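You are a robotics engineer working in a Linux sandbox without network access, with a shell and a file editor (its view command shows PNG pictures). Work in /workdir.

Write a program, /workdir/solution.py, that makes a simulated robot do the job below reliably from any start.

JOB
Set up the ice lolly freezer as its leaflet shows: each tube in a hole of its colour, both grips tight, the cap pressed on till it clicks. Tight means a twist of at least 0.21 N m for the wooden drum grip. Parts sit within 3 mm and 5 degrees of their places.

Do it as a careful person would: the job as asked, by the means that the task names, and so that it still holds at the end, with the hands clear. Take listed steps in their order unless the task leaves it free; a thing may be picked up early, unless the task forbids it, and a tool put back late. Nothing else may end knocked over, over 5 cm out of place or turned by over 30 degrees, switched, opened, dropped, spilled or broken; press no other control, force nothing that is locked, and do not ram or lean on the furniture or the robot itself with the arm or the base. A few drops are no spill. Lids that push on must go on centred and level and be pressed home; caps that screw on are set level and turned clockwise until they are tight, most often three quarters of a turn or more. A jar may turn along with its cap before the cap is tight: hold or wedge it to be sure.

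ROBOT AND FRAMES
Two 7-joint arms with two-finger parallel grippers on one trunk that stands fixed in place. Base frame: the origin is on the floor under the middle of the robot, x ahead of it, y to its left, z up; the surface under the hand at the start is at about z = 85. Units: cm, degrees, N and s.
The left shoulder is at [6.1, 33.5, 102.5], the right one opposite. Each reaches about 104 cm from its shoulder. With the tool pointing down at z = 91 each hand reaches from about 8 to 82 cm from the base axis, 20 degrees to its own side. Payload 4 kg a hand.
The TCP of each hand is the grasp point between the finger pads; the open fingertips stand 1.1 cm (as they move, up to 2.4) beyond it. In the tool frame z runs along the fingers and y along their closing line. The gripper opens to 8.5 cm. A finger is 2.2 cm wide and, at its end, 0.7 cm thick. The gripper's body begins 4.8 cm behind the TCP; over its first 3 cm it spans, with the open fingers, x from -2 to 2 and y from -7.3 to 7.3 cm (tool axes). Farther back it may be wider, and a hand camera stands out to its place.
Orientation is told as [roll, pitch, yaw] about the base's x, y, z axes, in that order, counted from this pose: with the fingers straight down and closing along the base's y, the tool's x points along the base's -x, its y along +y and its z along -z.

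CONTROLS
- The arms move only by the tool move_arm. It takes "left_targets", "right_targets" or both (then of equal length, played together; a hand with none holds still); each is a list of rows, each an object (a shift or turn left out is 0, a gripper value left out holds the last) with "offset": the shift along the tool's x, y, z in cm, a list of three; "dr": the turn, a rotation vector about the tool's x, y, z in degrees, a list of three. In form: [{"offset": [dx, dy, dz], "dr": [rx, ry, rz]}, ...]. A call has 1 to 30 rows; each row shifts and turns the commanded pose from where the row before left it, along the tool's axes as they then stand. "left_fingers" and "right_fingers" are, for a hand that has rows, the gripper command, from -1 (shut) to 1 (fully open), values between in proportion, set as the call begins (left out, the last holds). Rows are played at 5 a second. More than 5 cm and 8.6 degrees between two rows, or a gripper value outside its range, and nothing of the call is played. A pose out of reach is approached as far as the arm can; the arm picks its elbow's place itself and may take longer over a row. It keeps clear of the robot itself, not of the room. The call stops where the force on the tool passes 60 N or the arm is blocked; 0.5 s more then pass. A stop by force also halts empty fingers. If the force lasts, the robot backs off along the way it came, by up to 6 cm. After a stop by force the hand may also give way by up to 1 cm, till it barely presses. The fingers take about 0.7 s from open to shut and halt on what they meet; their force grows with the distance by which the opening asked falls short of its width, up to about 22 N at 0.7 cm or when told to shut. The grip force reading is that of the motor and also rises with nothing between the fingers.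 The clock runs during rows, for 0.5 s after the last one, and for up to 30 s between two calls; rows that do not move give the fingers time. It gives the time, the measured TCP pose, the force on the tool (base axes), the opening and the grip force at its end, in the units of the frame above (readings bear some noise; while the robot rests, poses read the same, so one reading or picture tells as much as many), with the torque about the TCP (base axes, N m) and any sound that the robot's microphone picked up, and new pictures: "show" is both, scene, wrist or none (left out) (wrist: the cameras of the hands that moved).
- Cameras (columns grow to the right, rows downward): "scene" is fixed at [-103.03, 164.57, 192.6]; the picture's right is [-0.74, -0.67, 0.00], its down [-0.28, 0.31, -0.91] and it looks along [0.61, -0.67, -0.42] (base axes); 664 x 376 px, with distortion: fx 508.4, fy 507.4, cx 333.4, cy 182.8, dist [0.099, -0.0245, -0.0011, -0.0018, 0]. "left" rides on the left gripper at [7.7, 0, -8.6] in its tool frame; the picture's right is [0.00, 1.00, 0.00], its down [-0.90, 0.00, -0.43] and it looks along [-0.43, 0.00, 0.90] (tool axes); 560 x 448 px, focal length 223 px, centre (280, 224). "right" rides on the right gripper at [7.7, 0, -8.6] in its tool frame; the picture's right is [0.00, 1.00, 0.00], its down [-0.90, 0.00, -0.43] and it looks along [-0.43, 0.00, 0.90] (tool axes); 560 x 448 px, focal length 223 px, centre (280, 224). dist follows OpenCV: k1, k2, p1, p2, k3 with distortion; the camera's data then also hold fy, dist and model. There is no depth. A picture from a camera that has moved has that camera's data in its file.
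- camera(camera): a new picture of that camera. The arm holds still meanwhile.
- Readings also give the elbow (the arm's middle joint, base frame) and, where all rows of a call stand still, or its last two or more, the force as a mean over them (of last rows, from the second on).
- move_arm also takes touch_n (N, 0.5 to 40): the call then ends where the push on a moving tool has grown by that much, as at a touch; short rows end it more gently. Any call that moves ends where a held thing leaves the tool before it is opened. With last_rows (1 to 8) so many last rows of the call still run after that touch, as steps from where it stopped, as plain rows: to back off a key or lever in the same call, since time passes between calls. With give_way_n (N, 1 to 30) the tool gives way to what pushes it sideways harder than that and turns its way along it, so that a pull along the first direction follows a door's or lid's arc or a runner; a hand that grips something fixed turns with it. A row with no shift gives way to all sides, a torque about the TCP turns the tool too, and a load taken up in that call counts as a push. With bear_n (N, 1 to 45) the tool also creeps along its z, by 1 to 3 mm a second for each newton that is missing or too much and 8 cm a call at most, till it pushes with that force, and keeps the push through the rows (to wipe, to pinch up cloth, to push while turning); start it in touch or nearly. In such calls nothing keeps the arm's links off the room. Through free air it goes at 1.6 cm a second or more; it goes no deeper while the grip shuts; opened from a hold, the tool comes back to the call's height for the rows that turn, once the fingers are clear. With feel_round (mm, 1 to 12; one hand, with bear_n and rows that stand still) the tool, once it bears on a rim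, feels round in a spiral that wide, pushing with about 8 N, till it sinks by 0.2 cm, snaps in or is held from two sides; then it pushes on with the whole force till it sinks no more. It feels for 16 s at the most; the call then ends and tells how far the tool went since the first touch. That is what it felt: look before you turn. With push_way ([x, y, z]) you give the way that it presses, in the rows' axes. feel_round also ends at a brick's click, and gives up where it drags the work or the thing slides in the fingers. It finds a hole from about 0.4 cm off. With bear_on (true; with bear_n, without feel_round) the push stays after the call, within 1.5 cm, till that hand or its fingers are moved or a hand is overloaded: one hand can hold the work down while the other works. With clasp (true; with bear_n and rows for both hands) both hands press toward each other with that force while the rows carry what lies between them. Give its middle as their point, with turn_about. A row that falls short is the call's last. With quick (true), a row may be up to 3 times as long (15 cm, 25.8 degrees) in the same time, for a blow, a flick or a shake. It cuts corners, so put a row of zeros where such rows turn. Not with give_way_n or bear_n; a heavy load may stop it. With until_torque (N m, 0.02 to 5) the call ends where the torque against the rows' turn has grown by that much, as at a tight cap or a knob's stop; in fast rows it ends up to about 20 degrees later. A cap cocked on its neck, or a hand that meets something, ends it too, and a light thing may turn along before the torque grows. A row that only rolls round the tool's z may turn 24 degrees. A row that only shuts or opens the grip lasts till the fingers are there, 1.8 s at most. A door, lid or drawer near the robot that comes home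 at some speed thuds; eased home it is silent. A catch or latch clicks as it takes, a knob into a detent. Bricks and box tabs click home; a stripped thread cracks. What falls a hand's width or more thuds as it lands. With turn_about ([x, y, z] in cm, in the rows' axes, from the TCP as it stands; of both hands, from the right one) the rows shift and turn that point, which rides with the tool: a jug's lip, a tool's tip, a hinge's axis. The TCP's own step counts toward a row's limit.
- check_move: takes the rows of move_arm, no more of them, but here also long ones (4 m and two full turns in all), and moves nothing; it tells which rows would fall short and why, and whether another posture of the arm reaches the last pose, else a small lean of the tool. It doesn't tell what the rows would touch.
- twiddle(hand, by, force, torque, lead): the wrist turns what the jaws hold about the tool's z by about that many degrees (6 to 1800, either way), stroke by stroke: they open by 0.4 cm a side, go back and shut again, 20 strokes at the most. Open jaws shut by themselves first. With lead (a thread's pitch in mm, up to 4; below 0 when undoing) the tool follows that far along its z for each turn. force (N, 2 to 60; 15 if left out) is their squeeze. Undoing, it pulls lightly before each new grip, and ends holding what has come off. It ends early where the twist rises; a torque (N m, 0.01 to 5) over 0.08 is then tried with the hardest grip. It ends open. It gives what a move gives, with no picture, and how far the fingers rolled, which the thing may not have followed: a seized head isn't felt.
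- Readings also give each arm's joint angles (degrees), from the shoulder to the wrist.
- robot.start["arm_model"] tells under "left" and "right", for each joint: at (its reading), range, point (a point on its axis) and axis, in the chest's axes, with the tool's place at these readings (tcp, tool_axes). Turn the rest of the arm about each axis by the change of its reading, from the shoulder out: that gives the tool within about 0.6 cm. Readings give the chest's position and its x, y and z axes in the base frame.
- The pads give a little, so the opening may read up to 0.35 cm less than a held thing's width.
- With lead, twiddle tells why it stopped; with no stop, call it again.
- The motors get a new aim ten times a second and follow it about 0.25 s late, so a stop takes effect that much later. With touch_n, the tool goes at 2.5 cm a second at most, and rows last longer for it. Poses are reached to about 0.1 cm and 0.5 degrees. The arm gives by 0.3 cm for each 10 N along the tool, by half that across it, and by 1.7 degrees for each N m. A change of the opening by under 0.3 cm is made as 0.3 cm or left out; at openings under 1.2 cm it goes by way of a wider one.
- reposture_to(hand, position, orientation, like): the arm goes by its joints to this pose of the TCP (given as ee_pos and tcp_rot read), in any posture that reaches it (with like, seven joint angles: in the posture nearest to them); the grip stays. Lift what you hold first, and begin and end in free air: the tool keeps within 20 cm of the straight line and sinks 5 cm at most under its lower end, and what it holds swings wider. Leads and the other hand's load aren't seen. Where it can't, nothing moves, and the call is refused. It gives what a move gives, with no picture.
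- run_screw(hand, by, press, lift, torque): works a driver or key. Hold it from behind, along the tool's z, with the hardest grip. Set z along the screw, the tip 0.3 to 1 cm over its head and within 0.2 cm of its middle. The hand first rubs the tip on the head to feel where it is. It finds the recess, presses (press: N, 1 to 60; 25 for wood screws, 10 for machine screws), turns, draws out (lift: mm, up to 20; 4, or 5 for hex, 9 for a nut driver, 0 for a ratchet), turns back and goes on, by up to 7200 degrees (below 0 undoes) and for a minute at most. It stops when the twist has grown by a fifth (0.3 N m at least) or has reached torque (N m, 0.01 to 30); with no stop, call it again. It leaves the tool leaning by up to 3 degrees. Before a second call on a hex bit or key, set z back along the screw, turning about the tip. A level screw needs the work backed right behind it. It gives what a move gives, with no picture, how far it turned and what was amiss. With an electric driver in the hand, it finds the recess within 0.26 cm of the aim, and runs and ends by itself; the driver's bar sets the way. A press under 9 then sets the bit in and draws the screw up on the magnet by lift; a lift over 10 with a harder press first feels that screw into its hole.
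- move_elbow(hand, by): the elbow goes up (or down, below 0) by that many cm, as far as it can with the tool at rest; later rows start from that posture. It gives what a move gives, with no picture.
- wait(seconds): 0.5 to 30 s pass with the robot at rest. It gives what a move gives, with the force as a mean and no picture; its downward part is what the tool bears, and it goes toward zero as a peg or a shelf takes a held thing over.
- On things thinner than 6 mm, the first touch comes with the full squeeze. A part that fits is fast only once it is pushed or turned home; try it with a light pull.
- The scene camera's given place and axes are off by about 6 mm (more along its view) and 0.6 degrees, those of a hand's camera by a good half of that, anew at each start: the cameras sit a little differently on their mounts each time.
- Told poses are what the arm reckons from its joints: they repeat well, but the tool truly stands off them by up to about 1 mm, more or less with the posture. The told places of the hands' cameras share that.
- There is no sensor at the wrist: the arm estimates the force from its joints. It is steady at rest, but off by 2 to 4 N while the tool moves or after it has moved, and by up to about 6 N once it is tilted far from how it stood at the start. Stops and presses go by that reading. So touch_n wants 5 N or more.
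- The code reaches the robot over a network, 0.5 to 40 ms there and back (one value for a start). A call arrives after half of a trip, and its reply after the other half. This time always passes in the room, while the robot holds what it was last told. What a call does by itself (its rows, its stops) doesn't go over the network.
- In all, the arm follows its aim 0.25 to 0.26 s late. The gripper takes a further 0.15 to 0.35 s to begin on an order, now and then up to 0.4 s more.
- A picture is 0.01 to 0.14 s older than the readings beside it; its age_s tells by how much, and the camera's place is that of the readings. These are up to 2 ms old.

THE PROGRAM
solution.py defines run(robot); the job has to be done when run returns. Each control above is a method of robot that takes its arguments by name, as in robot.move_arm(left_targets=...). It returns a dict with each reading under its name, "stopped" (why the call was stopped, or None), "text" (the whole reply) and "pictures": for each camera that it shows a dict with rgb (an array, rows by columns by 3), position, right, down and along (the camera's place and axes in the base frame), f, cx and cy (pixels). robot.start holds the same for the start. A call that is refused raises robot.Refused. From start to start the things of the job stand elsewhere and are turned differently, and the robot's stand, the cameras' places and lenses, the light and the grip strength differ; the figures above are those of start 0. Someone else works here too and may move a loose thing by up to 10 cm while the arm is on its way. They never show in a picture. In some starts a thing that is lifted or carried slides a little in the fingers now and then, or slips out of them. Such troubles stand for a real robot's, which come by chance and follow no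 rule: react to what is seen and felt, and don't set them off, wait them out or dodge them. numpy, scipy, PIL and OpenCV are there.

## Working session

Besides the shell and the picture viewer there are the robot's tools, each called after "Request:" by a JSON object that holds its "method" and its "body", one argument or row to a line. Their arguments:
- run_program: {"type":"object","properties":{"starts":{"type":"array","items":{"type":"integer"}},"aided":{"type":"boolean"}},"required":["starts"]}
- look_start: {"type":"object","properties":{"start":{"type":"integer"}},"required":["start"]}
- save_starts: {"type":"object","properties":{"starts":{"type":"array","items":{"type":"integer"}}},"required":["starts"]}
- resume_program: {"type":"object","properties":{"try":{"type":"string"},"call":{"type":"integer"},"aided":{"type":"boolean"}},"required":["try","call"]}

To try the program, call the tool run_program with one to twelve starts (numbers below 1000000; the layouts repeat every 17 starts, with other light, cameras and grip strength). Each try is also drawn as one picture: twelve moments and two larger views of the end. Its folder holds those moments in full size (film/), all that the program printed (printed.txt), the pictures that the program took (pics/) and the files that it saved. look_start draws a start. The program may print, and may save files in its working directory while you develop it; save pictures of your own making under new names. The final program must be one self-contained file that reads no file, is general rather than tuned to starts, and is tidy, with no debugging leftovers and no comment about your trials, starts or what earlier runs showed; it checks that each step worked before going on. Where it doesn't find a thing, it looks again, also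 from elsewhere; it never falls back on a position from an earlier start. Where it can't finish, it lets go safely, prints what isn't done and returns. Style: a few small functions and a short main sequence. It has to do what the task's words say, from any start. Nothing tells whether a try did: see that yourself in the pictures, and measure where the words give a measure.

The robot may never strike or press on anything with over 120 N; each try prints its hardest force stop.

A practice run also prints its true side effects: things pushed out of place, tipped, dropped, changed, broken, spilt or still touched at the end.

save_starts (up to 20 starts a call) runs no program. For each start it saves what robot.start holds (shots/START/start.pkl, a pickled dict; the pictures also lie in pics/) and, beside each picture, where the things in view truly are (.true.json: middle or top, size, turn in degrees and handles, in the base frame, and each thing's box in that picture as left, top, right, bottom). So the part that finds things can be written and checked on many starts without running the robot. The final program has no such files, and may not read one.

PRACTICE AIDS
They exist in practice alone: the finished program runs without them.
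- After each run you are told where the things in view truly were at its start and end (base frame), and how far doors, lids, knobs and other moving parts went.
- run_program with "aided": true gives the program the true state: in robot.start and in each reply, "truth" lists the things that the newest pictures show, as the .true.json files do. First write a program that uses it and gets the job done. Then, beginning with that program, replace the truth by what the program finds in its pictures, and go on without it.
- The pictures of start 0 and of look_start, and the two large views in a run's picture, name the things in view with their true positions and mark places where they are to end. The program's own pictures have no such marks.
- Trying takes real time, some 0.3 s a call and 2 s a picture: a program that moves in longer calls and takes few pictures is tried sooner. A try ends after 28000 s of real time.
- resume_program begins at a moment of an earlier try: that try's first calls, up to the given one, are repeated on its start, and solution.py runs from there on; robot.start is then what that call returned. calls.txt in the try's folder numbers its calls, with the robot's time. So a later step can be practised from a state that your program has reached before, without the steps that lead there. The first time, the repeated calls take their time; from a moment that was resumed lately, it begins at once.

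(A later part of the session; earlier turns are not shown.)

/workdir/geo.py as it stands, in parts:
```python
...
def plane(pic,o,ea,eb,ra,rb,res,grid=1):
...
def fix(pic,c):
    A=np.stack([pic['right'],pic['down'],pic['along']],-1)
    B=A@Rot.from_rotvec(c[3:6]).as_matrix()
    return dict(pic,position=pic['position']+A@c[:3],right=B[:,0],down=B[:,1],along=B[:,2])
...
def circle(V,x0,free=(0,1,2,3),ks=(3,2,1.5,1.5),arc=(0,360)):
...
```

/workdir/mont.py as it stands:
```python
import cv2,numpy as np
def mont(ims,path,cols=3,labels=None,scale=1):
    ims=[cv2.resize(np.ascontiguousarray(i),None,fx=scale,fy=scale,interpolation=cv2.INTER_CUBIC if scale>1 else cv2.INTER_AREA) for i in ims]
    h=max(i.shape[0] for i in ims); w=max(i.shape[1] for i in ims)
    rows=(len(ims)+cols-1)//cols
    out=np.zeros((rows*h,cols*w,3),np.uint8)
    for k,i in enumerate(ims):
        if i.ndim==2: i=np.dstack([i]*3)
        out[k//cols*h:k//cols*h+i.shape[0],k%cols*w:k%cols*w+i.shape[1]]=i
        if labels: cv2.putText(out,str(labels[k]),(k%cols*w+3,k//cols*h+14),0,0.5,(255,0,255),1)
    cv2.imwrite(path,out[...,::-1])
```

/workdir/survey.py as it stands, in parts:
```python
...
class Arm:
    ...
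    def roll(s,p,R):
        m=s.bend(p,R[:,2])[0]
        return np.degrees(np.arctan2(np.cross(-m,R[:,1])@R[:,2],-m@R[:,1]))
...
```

View /workdir/v/a.png

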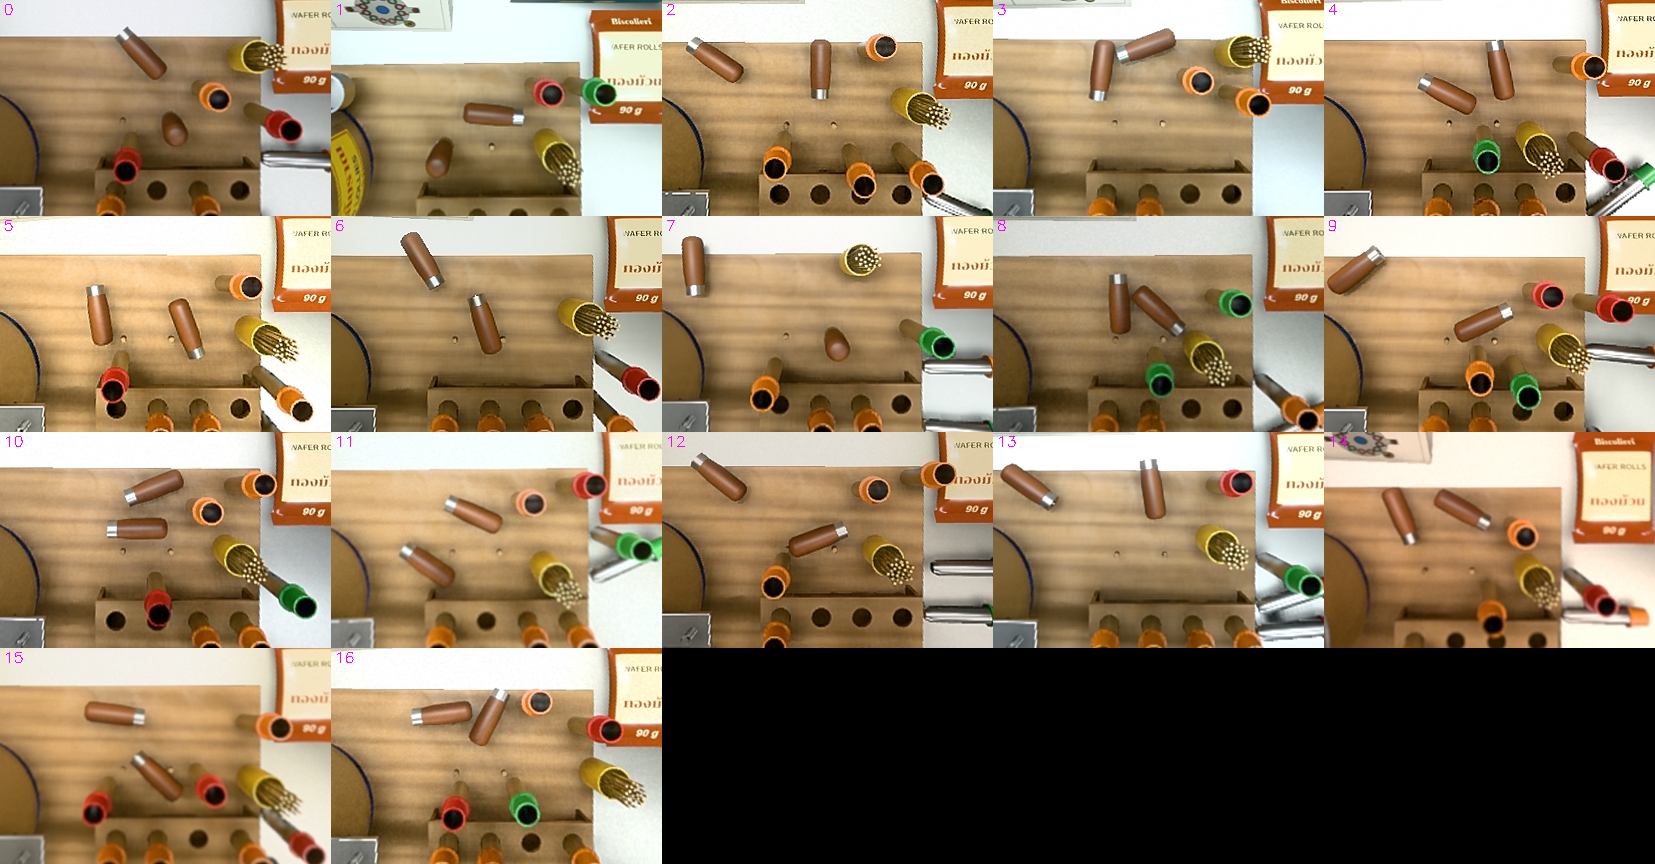

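```bash
cd /workdir; cat > c1.py <<'E'
import pickle,numpy as np,cv2
from geo import *
import matplotlib; matplotlib.use('Agg')
E
python -c "import matplotlib; print(matplotlib.__version__)"; python - <<'E'
import pickle,numpy as np
from geo import *
ims=[]
for n in range(17):
    P,T=pickle.load(open(f'/workdir/sv/{n}.pkl','rb'))
    for k in ('S0',) if n%2 else ('S1',):
        ims.append(P[k]['rgb'][60:180,220:340])
    # grey balance
    out=[]
    for k in ('R0','R3','L1','L3'):
        im=P[k]['rgb'][:255].reshape(-1,3).astype(float); mx=im.max(1); mn=im.min(1)
        m=(mx<245)&(mx>70)&((mx-mn)/(mx+1)<0.22)
        g=np.median(im[m]/im[m].mean(1,keepdims=True),axis=0); out.append(g.round(2))
    print(n,*out,int(P['R0']['rgb'].mean()),int(P['L1']['rgb'].mean()))
mont(ims,'v/a.png',6,list(range(17)),2)
E
```

```text
0 [0.99 1.01 1.  ] [0.99 1.01 1.  ] [1.02 1.03 0.95] [1.02 1.03 0.95] 105 105
1 [0.96 1.04 1.  ] [0.95 1.04 1.01] [0.98 1.04 0.97] [0.98 1.04 0.98] 124 122
2 [1.01 1.03 0.96] [1.   1.03 0.97] [1.01 1.04 0.94] [1.01 1.04 0.95] 118 108
3 [0.96 1.03 1.01] [0.96 1.03 1.02] [0.99 1.02 0.99] [0.99 1.02 0.99] 122 103
4 [1.01 1.01 0.98] [1.01 1.01 0.98] [1.02 1.01 0.96] [1.02 1.02 0.96] 122 106
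5 [1.03 1.03 0.94] [1.03 1.03 0.94] [1.06 1.03 0.9 ] [1.06 1.04 0.9 ] 140 115
6 [1.01 1.03 0.96] [1.01 1.03 0.95] [1.07 1.03 0.9 ] [1.07 1.03 0.89] 104 102
7 [1.   1.02 0.98] [1.   1.02 0.98] [1.   1.04 0.96] [1.   1.04 0.95] 117 103
8 [1.   1.02 0.98] [0.99 1.03 0.98] [1.   1.02 0.98] [1.01 1.03 0.96] 98 91
9 [1.03 1.02 0.95] [1.03 1.02 0.96] [1.02 1.01 0.96] [1.02 1.02 0.96] 114 92
10 [0.99 1.01 0.99] [0.99 1.01 1.  ] [1.   1.01 0.98] [1.   1.01 0.99] 112 107
11 [1.01 1.02 0.96] [1.01 1.02 0.97] [1.02 1.03 0.94] [1.03 1.04 0.94] 135 109
12 [1.05 1.01 0.94] [1.05 1.01 0.93] [1.05 1.02 0.92] [1.04 1.02 0.94] 96 107
13 [0.97 1.02 1.01] [0.96 1.02 1.02] [1.02 1.02 0.96] [1.01 1.02 0.96] 122 100
14 [1.09 1.   0.91] [1.09 1.   0.91] [1.01 1.   0.98] [1.01 1.   0.99] 117 113
15 [1.06 1.02 0.92] [1.06 1.03 0.91] [1.06 1.02 0.92] [1.06 1.03 0.91] 118 102
16 [1.02 1.02 0.96] [1.01 1.02 0.96] [1.05 1.02 0.92] [1.04 1.02 0.93] 125 122Traceback (most recent call last):
  File "<string>", line 1, in <module>
    import matplotlib; print(matplotlib.__version__)
    ^^^^^^^^^^^^^^^^^
ModuleNotFoundError: No module named 'matplotlib'
```

View /workdir/v/a.png

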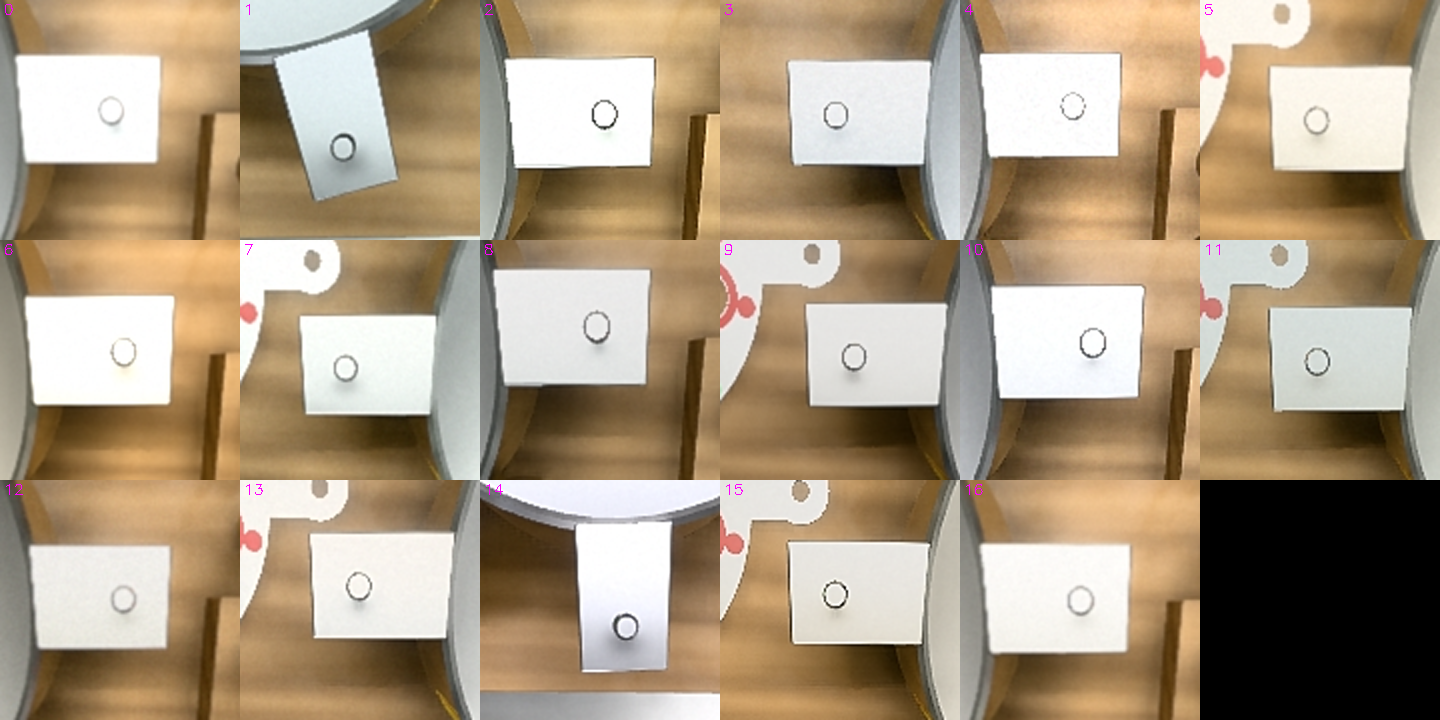

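```bash
cd /workdir; rm c1.py; cat > c1.py <<'E'
import pickle,numpy as np
from geo import *
def wb(rgb):
    im=rgb[:255].reshape(-1,3).astype(float); mx=im.max(1); mn=im.min(1)
    m=(mx<245)&(mx>70)&((mx-mn)/(mx+1)<0.25)
    g=np.median(im[m]/im[m].mean(1,keepdims=True),axis=0)
    return (rgb/g/255).astype(np.float32)
ims=[]
for n in (0,1,5,8,11,14):
    P,T=pickle.load(open(f'/workdir/sv/{n}.pkl','rb'))
    im=wb(P['R4']['rgb'])[60:300,40:340]
    hsv=cv2.cvtColor(cv2.GaussianBlur(im,(0,0),0.7),cv2.COLOR_RGB2HSV)
    h=(hsv[...,0]+20)%360
    H=cv2.applyColorMap(np.clip(h*255/80,0,255).astype(np.uint8),cv2.COLORMAP_TURBO)[...,::-1]*(hsv[...,1:2]>0.2)
    S=cv2.applyColorMap(np.clip(hsv[...,1]*255,0,255).astype(np.uint8),cv2.COLORMAP_TURBO)[...,::-1]
    ims+=[np.clip(im*255,0,255).astype(np.uint8),H.astype(np.uint8),S]
mont(ims,'v/a.png',6)
E
python c1.py
```

```text
(no output)
```

View /workdir/v/a.png

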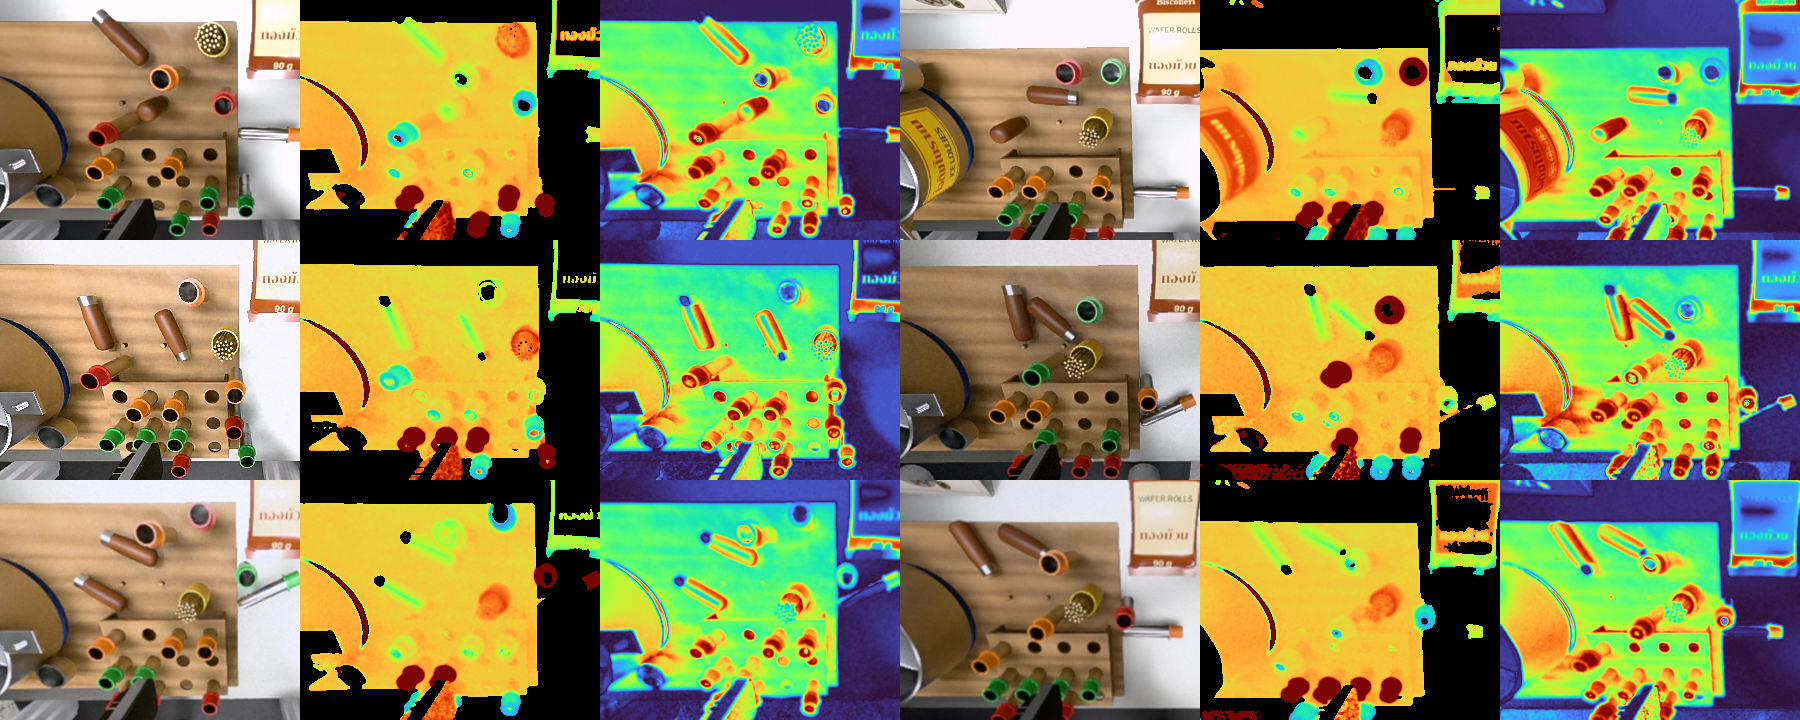

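```bash
cd /workdir; python - <<'E'
import pickle
for r in ('005','006','007','009','010','011'):
    P=pickle.load(open(f'runs/{r}_start0/geo.pkl','rb'))
    print(r,[(k,P[k]['position'].round(0).tolist()) for k in P if isinstance(P[k],dict) and 'position' in P[k]])
import json
print(json.load(open('shots/0/pics/000_scene.true.json'))[:3] if True else '')
E
```

```text
005 []
006 [('cal0', [38.0, 44.0, 114.0]), ('cal1', [42.0, 44.0, 114.0]), ('cal2', [51.0, 50.0, 111.0]), ('cal3', [31.0, 43.0, 112.0]), ('cal4', [40.0, 49.0, 114.0]), ('cal5', [37.0, 47.0, 114.0]), ('cal6', [35.0, 59.0, 110.0]), ('cal7', [45.0, 33.0, 110.0]), ('side', [38.0, 18.0, 129.0]), ('front8', [38.0, 18.0, 129.0]), ('front5', [38.0, 18.0, 129.0]), ('front3', [38.0, 18.0, 129.0]), ('side3', [38.0, 18.0, 129.0]), ('back3', [38.0, 18.0, 129.0])]
007 [('held0', [48.0, 46.0, 97.0]), ('held1', [48.0, 46.0, 115.0]), ('held2', [43.0, 18.0, 114.0]), ('held3', [43.0, 18.0, 112.0]), ('held4', [43.0, 18.0, 110.0]), ('on', [43.0, 18.0, 121.0]), ('cal0', [33.0, 17.0, 120.0]), ('cal1', [36.0, 18.0, 120.0]), ('cal2', [31.0, 12.0, 119.0]), ('cal3', [38.0, 16.0, 120.0]), ('cal4', [36.0, 14.0, 120.0]), ('cal5', [39.0, 24.0, 120.0]), ('r0', [45.0, -8.0, 114.0]), ('r1', [42.0, -7.0, 112.0]), ('r2', [43.0, -11.0, 112.0]), ('r3', [31.0, -11.0, 116.0]), ('r4', [37.0, -26.0, 110.0]), ('r5', [42.0, -22.0, 111.0])]
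009 [('held0', [36.0, -4.0, 102.0]), ('held1', [38.0, 5.0, 125.0]), ('side', [38.0, 11.0, 123.0]), ('over', [39.0, 11.0, 116.0]), ('on', [39.0, 11.0, 115.0]), ('done', [32.0, -2.0, 115.0])]
010 [('a', [36.0, 28.0, 105.0]), ('b', [36.0, 28.0, 105.0]), ('c', [36.0, 28.0, 105.0]), ('t0', [36.0, 28.0, 105.0]), ('t1', [36.0, 28.0, 105.0]), ('t2', [36.0, 28.0, 105.0]), ('t3', [36.0, 28.0, 105.0]), ('t4', [36.0, 28.0, 105.0])]
011 [('g0', [56.0, 1.0, 97.0]), ('g1', [56.0, 1.0, 119.0]), ('g2', [38.0, -14.0, 117.0]), ('t0', [46.0, 14.0, 130.0]), ('g3', [38.0, -14.0, 117.0]), ('t1', [46.0, 8.0, 124.0]), ('g4', [38.0, -14.0, 117.0]), ('t2', [46.0, 8.0, 124.0]), ('g5', [38.0, -14.0, 117.0]), ('t3', [46.0, 8.0, 124.0]), ('g6', [38.0, -19.0, 122.0]), ('t4', [43.0, 30.0, 121.0]), ('t5', [43.0, 30.0, 115.0]), ('t6', [43.0, 30.0, 115.0]), ('t7', [43.0, 30.0, 115.0]), ('b0', [32.0, 59.0, 103.0]), ('b1', [36.0, 10.0, 126.0]), ('b2', [35.0, 10.0, 119.0]), ('b3', [36.0, 10.0, 112.0]), ('b4', [36.0, 10.0, 123.0]), ('c0', [32.0, 47.0, 97.0]), ('c1', [36.0, 10.0, 122.0]), ('c2', [36.0, 10.0, 115.0]), ('c3', [36.0, 10.0, 112.0]), ('c4', [36.0, 10.0, 117.0]), ('c5', [36.0, 10.0, 117.0])]Traceback (most recent call last):
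  File "<stdin>", line 6, in <module>
KeyError: slice(None, 3, None)
```

```bash
cd /workdir; python - <<'E'
import pickle,numpy as np
from geo import *
P=pickle.load(open('runs/007_start0/geo.pkl','rb')); Q=pickle.load(open('runs/011_start0/geo.pkl','rb'))
cR=pickle.load(open('calR0.pkl','rb'))
a=plane(fix(P['r4'],cR),[35.2,-27.5,86.3],np.array([1.,0,0]),np.array([0,1.,0]),(-3,3),(-7,7),0.025,0)
ims=[a]
for k,box in (('b1',(120,448,180,380)),('b2',(120,448,180,380)),('c1',(120,448,180,380)),('t4',(120,448,180,380)),('t5',(120,448,180,380))):
    ims.append(cv2.resize(Q[k]['rgb'][box[0]:box[1],box[2]:box[3]],None,fx=1.5,fy=1.5,interpolation=cv2.INTER_CUBIC))
S=pickle.load(open('sv/1.pkl','rb'))[0]
b=cv2.resize(S['L2']['rgb'][150:210,60:145],None,fx=4,fy=4,interpolation=cv2.INTER_CUBIC)
c=cv2.resize(P['r1']['rgb'][20:160,280:460],None,fx=1.7,fy=1.7,interpolation=cv2.INTER_CUBIC)
top=np.zeros((245,1500,3),np.uint8); x=0
for i in (a,b,c): top[:i.shape[0],x:x+i.shape[1]]=i[:245]; x+=i.shape[1]
cv2.imwrite('v/a.png',np.vstack([top,np.hstack(ims[1:])])[...,::-1])
E
```

```text
(no output)
```

View /workdir/v/a.png

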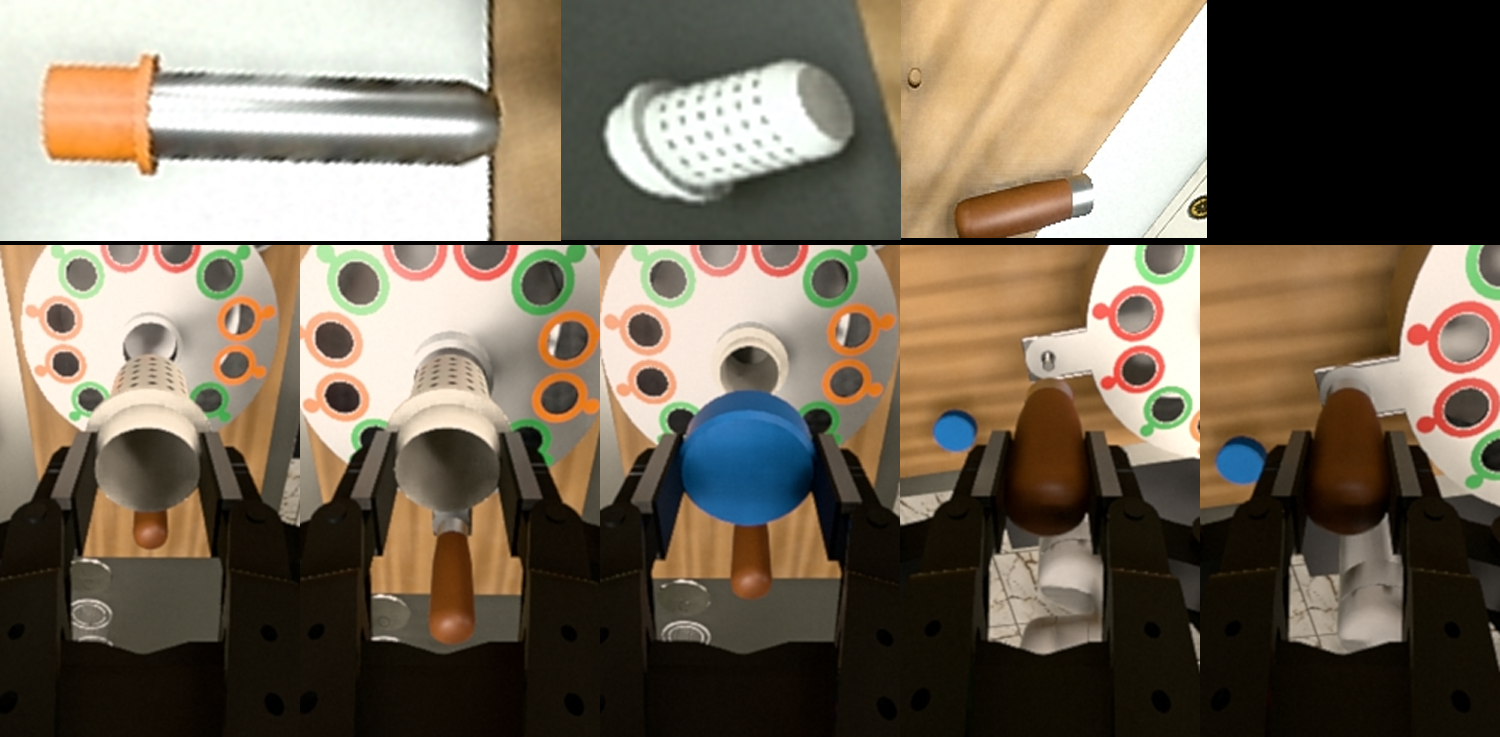

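```bash
cd /workdir; mkdir -p src; cat > src/a_geometry.py <<'E'
"""Set up the ice lolly freezer in the order of its leaflet.

Plate onto the studs, both grips screwed tight, salt basket, cap, red, green and orange tubes,
stick cup. Every part is found by fitting its outline to pictures from the hand cameras.
Lengths are in cm; a pose is a 4 x 4 matrix in the base frame.
"""
from dataclasses import dataclass, replace

import cv2
import numpy as np
from scipy.optimize import least_squares
from scipy.spatial.transform import Rotation

X, Y, UP = np.eye(3)
DOWN = np.diag([-1.0, 1.0, -1.0])     # the tool's axes at roll = pitch = yaw = 0


class Trouble(Exception):
    """A step did not go as it should."""


# ------------------------------------------------------------------ geometry

def unit(v):
    return v / (np.linalg.norm(v, axis=-1, keepdims=True) + 1e-12)


def dot(a, b):
    return (a * b).sum(-1)


def pose(place=(0, 0, 0), axes=np.eye(3)):
    place = np.asarray(place, float)
    result = np.zeros(np.broadcast_shapes(place.shape[:-1], axes.shape[:-2]) + (4, 4))
    result[..., :3, :3], result[..., :3, 3], result[..., 3, 3] = axes, place, 1
    return result


def frame(place, z, x):
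    """The pose with this z axis and with its x axis as near to x as can be."""
    z = unit(np.asarray(z, float))
    y = unit(np.cross(z, x))
    return pose(place, np.stack(np.broadcast_arrays(np.cross(y, z), y, z), -1))


def turn(axis, degrees):
    return pose(axes=Rotation.from_rotvec(np.multiply.outer(degrees, axis), degrees=True).as_matrix())


def heading(degrees):
    a = np.radians(degrees)
    return np.stack([np.cos(a), np.sin(a), 0 * a], -1)


def apply(poses, points):
    return points @ np.swapaxes(poses[..., :3, :3], -1, -2) + poses[..., None, :3, 3]


def nudge(step):
    """The pose of a small shift and rotation vector."""
    return pose(step[:3], Rotation.from_rotvec(step[3:]).as_matrix())


inverse = np.linalg.inv

E
cat > src/b_parts.py <<'E'

# ------------------------------------------------------------------ the parts

@dataclass(frozen=True, eq=False)
class Kind:
    """A part's shape, with z along its axis from the foot up."""
    name: str
    profile: tuple = ()       # (height, radius) corners of the turned body
    colour: str = None
    painted: float = 0        # the height from which the body has that colour
    lines: tuple = ()         # further edges seen from above: (points, outward normals, colour)

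    @property
    def length(self):
        return max(s for s, _ in self.profile)


@dataclass(eq=False)
class Thing:
    kind: Kind
    pose: np.ndarray
    score: float = 0

    def point(self, height):
        return self.pose[:3, 3] + height * self.pose[:3, 2]

    @property
    def middle(self):
        return self.point(self.kind.length / 2)


def ring(centre, radius, colour=None, arc=(0, 360), count=36):
    """A level circle; with a radius below 0 it is the edge of a hole."""
    normals = heading(np.linspace(*arc, count, endpoint=False))
    return np.asarray(centre) + radius * normals, normals, colour


def edge(start, end, normal):
    return np.linspace(start, end, 12), np.tile(normal, (12, 1)), None


HOLE_COLOURS = ['red', 'green', 'orange', 'orange', 'green', 'red'] * 2
HOLE_ANGLES = 15 + 30 * np.arange(12)
HOLES = 7.3 * heading(HOLE_ANGLES)
STUDS = 13 * heading(np.array([0, 180]))
HOLDER = 12.5 * heading(-45) - 6 * UP

PLATE = Kind('plate', ((-0.3, 0), (-0.3, 2.5), (2, 2.5), (2, 0)), lines=tuple(
    ring(hole, 1.74, colour, (angle + 40, angle + 340), 15)
    for hole, angle, colour in zip(HOLES, HOLE_ANGLES, HOLE_COLOURS)))
DRUM = Kind('drum', lines=(ring((0, 0, 0), 10.1, count=72), *(
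    edge(s * np.array(a), s * np.array(b), s * np.array(n)) for s in (1, -1) for a, b, n in (
        ((10.8, 1.6, 0), (14.3, 1.6, 0), Y), ((10.8, -1.6, 0), (14.3, -1.6, 0), -Y),
        ((14.6, -1.3, 0), (14.6, 1.3, 0), X)))))
GRIP = Kind('grip', ((0, 0), (0, 1.15), (1.25, 1.15), (2.5, 1.31), (4, 1.4), (6.9, 1.4), (7.4, 1.28),
                     (7.78, 1), (7.95, 0.6), (7.95, 0)), 'brown', 1.25)
BASKET = Kind('basket', ((0, 0), (0, 1.45), (0.6, 1.9), (6.1, 1.9), (6.1, 2.5), (6.4, 2.5), (6.4, 1.9),
                         (7.7, 1.9), (7.7, 0)), 'white', 0, (ring((0, 0, 7.7), -1.75, 'white'),))
CAP = Kind('cap', ((0, 0), (0, 2.35), (1.68, 2.35), (1.68, 0)), 'blue')
CUP = Kind('cup', ((0, 0), (0, 1.9), (6.5, 1.9), (6.5, 0)), 'yellow')
TUBES = [Kind(colour + ' tube', ((0, 0), (0, 0.65), (0.3, 0.9), (0.9, 1.1), (8.4, 1.1), (8.4, 1.5),
                                 (8.7, 1.5), (8.7, 1.2), (11, 1.2), (11, 0)),
              colour, 8.4, (ring((0, 0, 11), -1.0, colour),)) for colour in ('red', 'green', 'orange')]

E
cat > dev.py <<'E'
import glob,pickle,numpy as np,cv2
from mont import mont
SRC=''.join(open(f).read() for f in sorted(glob.glob('/workdir/src/*.py')))
exec(compile(SRC,'solution','exec'))
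def survey(n):
    return pickle.load(open(f'/workdir/sv/{n}.pkl','rb'))
def draw(pic,things,z=4,half=45,centre=None):
    m=pic.project(things[0].point(things[0].kind.length/2 if things[0].kind.profile else 0) if centre is None else centre).round()
    M=np.array([[z,0,z*(half-m[0])],[0,z,z*(half-m[1])]],float)
    im=cv2.warpAffine(np.clip(pic.rgb*255,0,255).astype(np.uint8),M,(int(2*half*z),)*2,flags=cv2.INTER_CUBIC)
    for t in things:
        for q in pic.project(outline(t,pic.eye)[0])@M[:,:2].T+M[:,2]:
            if np.all(abs(q)<5000): cv2.circle(im,tuple(q.round().astype(int).tolist()),1 if z>2.5 else 0,(0,255,255),-1)
    return im
E
cat > src/c_vision.py <<'E'

# ------------------------------------------------------------------ seeing

COLOURS = {'red': 0}

class Picture:
    """A white-balanced picture of a hand camera, with the camera's pose."""

    def __init__(self, raw, mount=np.eye(4)):
        self.told = pose(raw['position'], np.stack([raw['right'], raw['down'], raw['along']], -1))
        self.focus, self.centre = raw['f'], np.array([raw['cx'], raw['cy']])
        self.pose = self.told @ mount
        rgb = raw['rgb'].astype(np.float32) / 255
        top = rgb.max(-1)
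        grey = rgb[(top > 0.27) & (top < 0.96) & (rgb.min(-1) > 0.75 * top)]
        self.rgb = rgb / np.median(grey / grey.mean(1, keepdims=True), 0) if len(grey) > 500 else rgb

    @property
    def eye(self):
        return self.pose[:3, 3]

    def project(self, points):
        local = (points - self.eye) @ self.pose[:3, :3]
        return self.centre + self.focus * local[..., :2] / np.maximum(local[..., 2:], 1e-3)

    def sample(self, pixels):
        return cv2.remap(self.rgb, pixels.astype(np.float32), None, cv2.INTER_CUBIC)


def silhouette(kind, eye):
    """Points, tangents and normals of the turned body's outline as seen from eye, in its own axes."""
    corners = np.array(kind.profile, float)
    knots = np.vstack([np.linspace(a, b, int(abs(b - a)[0] / 0.25) + 1, endpoint=False)
                       for a, b in zip(corners, corners[1:])] + [corners[-1]])
    out = heading(np.arange(0, 360, 7.5))
    grid = knots[:, :1, None] * UP + knots[:, 1:, None] * out
    along, around = unit(np.diff(grid, axis=0)), np.cross(UP, out) + 0 * grid[1:]
    normals, middles = np.cross(around, along), (grid[1:] + grid[:-1]) / 2
    facing = dot(normals, eye - middles)
    side = (facing > 0) & ((np.roll(facing, 1, 1) <= 0) | (np.roll(facing, -1, 1) <= 0))
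    rim = (facing[1:] > 0) != (facing[:-1] > 0)
    points = np.vstack([middles[side], grid[1:-1][rim]])
    rays = eye - points
    reach = (knots[:, :1] - points[:, 2]) / (rays[:, 2] + 1e-9)
    passing = np.linalg.norm(points[:, :2] + reach[..., None] * rays[:, :2], axis=-1)
    seen = ~((reach > 0) & (passing < knots[:, 1:] - 0.03)).any(0)
    return (points[seen], np.vstack([along[side], around[1:][rim]])[seen],
            np.vstack([normals[side], (normals[1:] + normals[:-1])[rim]])[seen])


def outline(thing, eye):
    """Points, tangents, outward normals and colours of the edges that should show from eye."""
    kind, eye = thing.kind, apply(inverse(thing.pose), eye[None])[0]
    parts = [(points, np.cross(UP, normals), normals, np.full(len(points), colour))
             for points, normals, colour in kind.lines if unit(eye - points[0])[2] > 0.4]
    if kind.colour:
        points, tangents, normals = silhouette(kind, eye)
        parts.append((points, tangents, normals, np.where(points[:, 2] >= kind.painted, kind.colour, None)))
    points, tangents, normals, colours = map(np.concatenate, zip(*parts))
    axes = thing.pose[:3, :3].T
    return apply(thing.pose, points), tangents @ axes, normals @ axes, colours
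E
cat > c1.py <<'E'
from dev import *
import geo,collections
# colour statistics at truth places (after brute-force shift by dark mouth)
S=collections.defaultdict(list)
def hsv(c): 
    h=cv2.cvtColor(np.clip(c,0,2).astype(np.float32).reshape(1,-1,3),cv2.COLOR_RGB2HSV)[0]; h[:,0]=(h[:,0]+40)%360-40; return np.c_[h,h[:,1]*h[:,2]]
ims=[]
for n in range(17):
    P,T=survey(n)
    for k in ('R0','R1','R2','R3','R4'):
        pic=Picture(P[k])
        w=hsv(pic.rgb[:255]); w=w[(w[:,1]>0.35)&(w[:,0]>27)&(w[:,0]<36)&(w[:,2]>.2)]; S['wood'].append(np.median(w,0))
        for t in T:
            if 'lolly tube' in t['name'] and t['centre'][2]>90:
                c=np.array(t['centre'])+[0,0,5.5]
                uv=pic.project(c)
                if not(10<uv[0]<550 and 10<uv[1]<240): continue
                g=np.stack(np.meshgrid(np.arange(-.9,.91,.06),np.arange(-.9,.91,.06),[0]),-1).reshape(-1,1,3)
                h=heading(np.arange(0,360,20))
                a=pic.sample(pic.project(c+g+1.15*h)).max(-1).mean(1)-pic.sample(pic.project(c+g+.75*h)).max(-1).mean(1)
                c=c+g[a.argmax(),0]
                col=hsv(pic.sample(pic.project(c+1.2*h[None]))); ang=np.degrees(np.arccos(unit(pic.eye-c)[2]))
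                S[t['name'].split()[0]+('-near' if ang<14 else '')].append(np.median(col,0))
                S['mouth'+('-near' if ang<14 else '')].append(np.median(hsv(pic.sample(pic.project(c+.6*h[None]))),0))
np.set_printoptions(precision=2,suppress=True,linewidth=200)
for k in sorted(S): print(k,len(S[k]),*np.percentile(S[k],[1,10,50,90,99],axis=0).T)
E
python c1.py
```

```text
green 96 [ 73.55  89.72 105.5  131.81 137.17] [0.15 0.24 0.36 0.43 0.46] [0.46 0.57 0.69 0.85 0.95] [0.13 0.19 0.24 0.27 0.3 ]
green-near 42 [110.04 116.7  123.17 128.46 132.62] [0.29 0.33 0.36 0.39 0.43] [0.58 0.63 0.76 0.84 0.9 ] [0.2  0.23 0.28 0.31 0.32]
mouth 428 [ -6.38   0.27  18.41 136.56 237.57] [0.06 0.25 0.84 1.   1.  ] [0.01 0.02 0.07 0.16 0.25] [0.01 0.02 0.04 0.09 0.16]
mouth-near 100 [ -6.42   7.5   30.38 197.22 225.8 ] [0.04 0.07 0.13 0.3  0.41] [0.1  0.13 0.22 0.31 0.36] [0.01 0.02 0.03 0.06 0.08]
orange 187 [18.5  23.29 27.11 29.95 32.02] [0.15 0.32 0.5  0.63 0.71] [0.63 0.72 0.83 0.95 1.01] [0.14 0.28 0.4  0.48 0.54]
orange-near 42 [18.45 20.87 23.77 26.23 29.14] [0.22 0.3  0.37 0.42 0.49] [0.77 0.81 0.92 0.99 1.02] [0.21 0.27 0.33 0.36 0.45]
red 145 [-5.88  0.71  4.78 11.42 16.76] [0.15 0.26 0.51 0.64 0.73] [0.57 0.65 0.81 0.94 1.01] [0.14 0.21 0.39 0.47 0.54]
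red-near 16 [-1.79 -0.78  2.14  5.41  7.23] [0.27 0.32 0.49 0.59 0.6 ] [0.77 0.78 0.88 0.94 0.97] [0.23 0.27 0.41 0.47 0.54]
wood 85 [30.45 30.79 31.49 31.93 32.63] [0.41 0.42 0.44 0.45 0.47] [0.55 0.58 0.68 0.8  0.85] [0.25 0.26 0.3  0.33 0.34]
```

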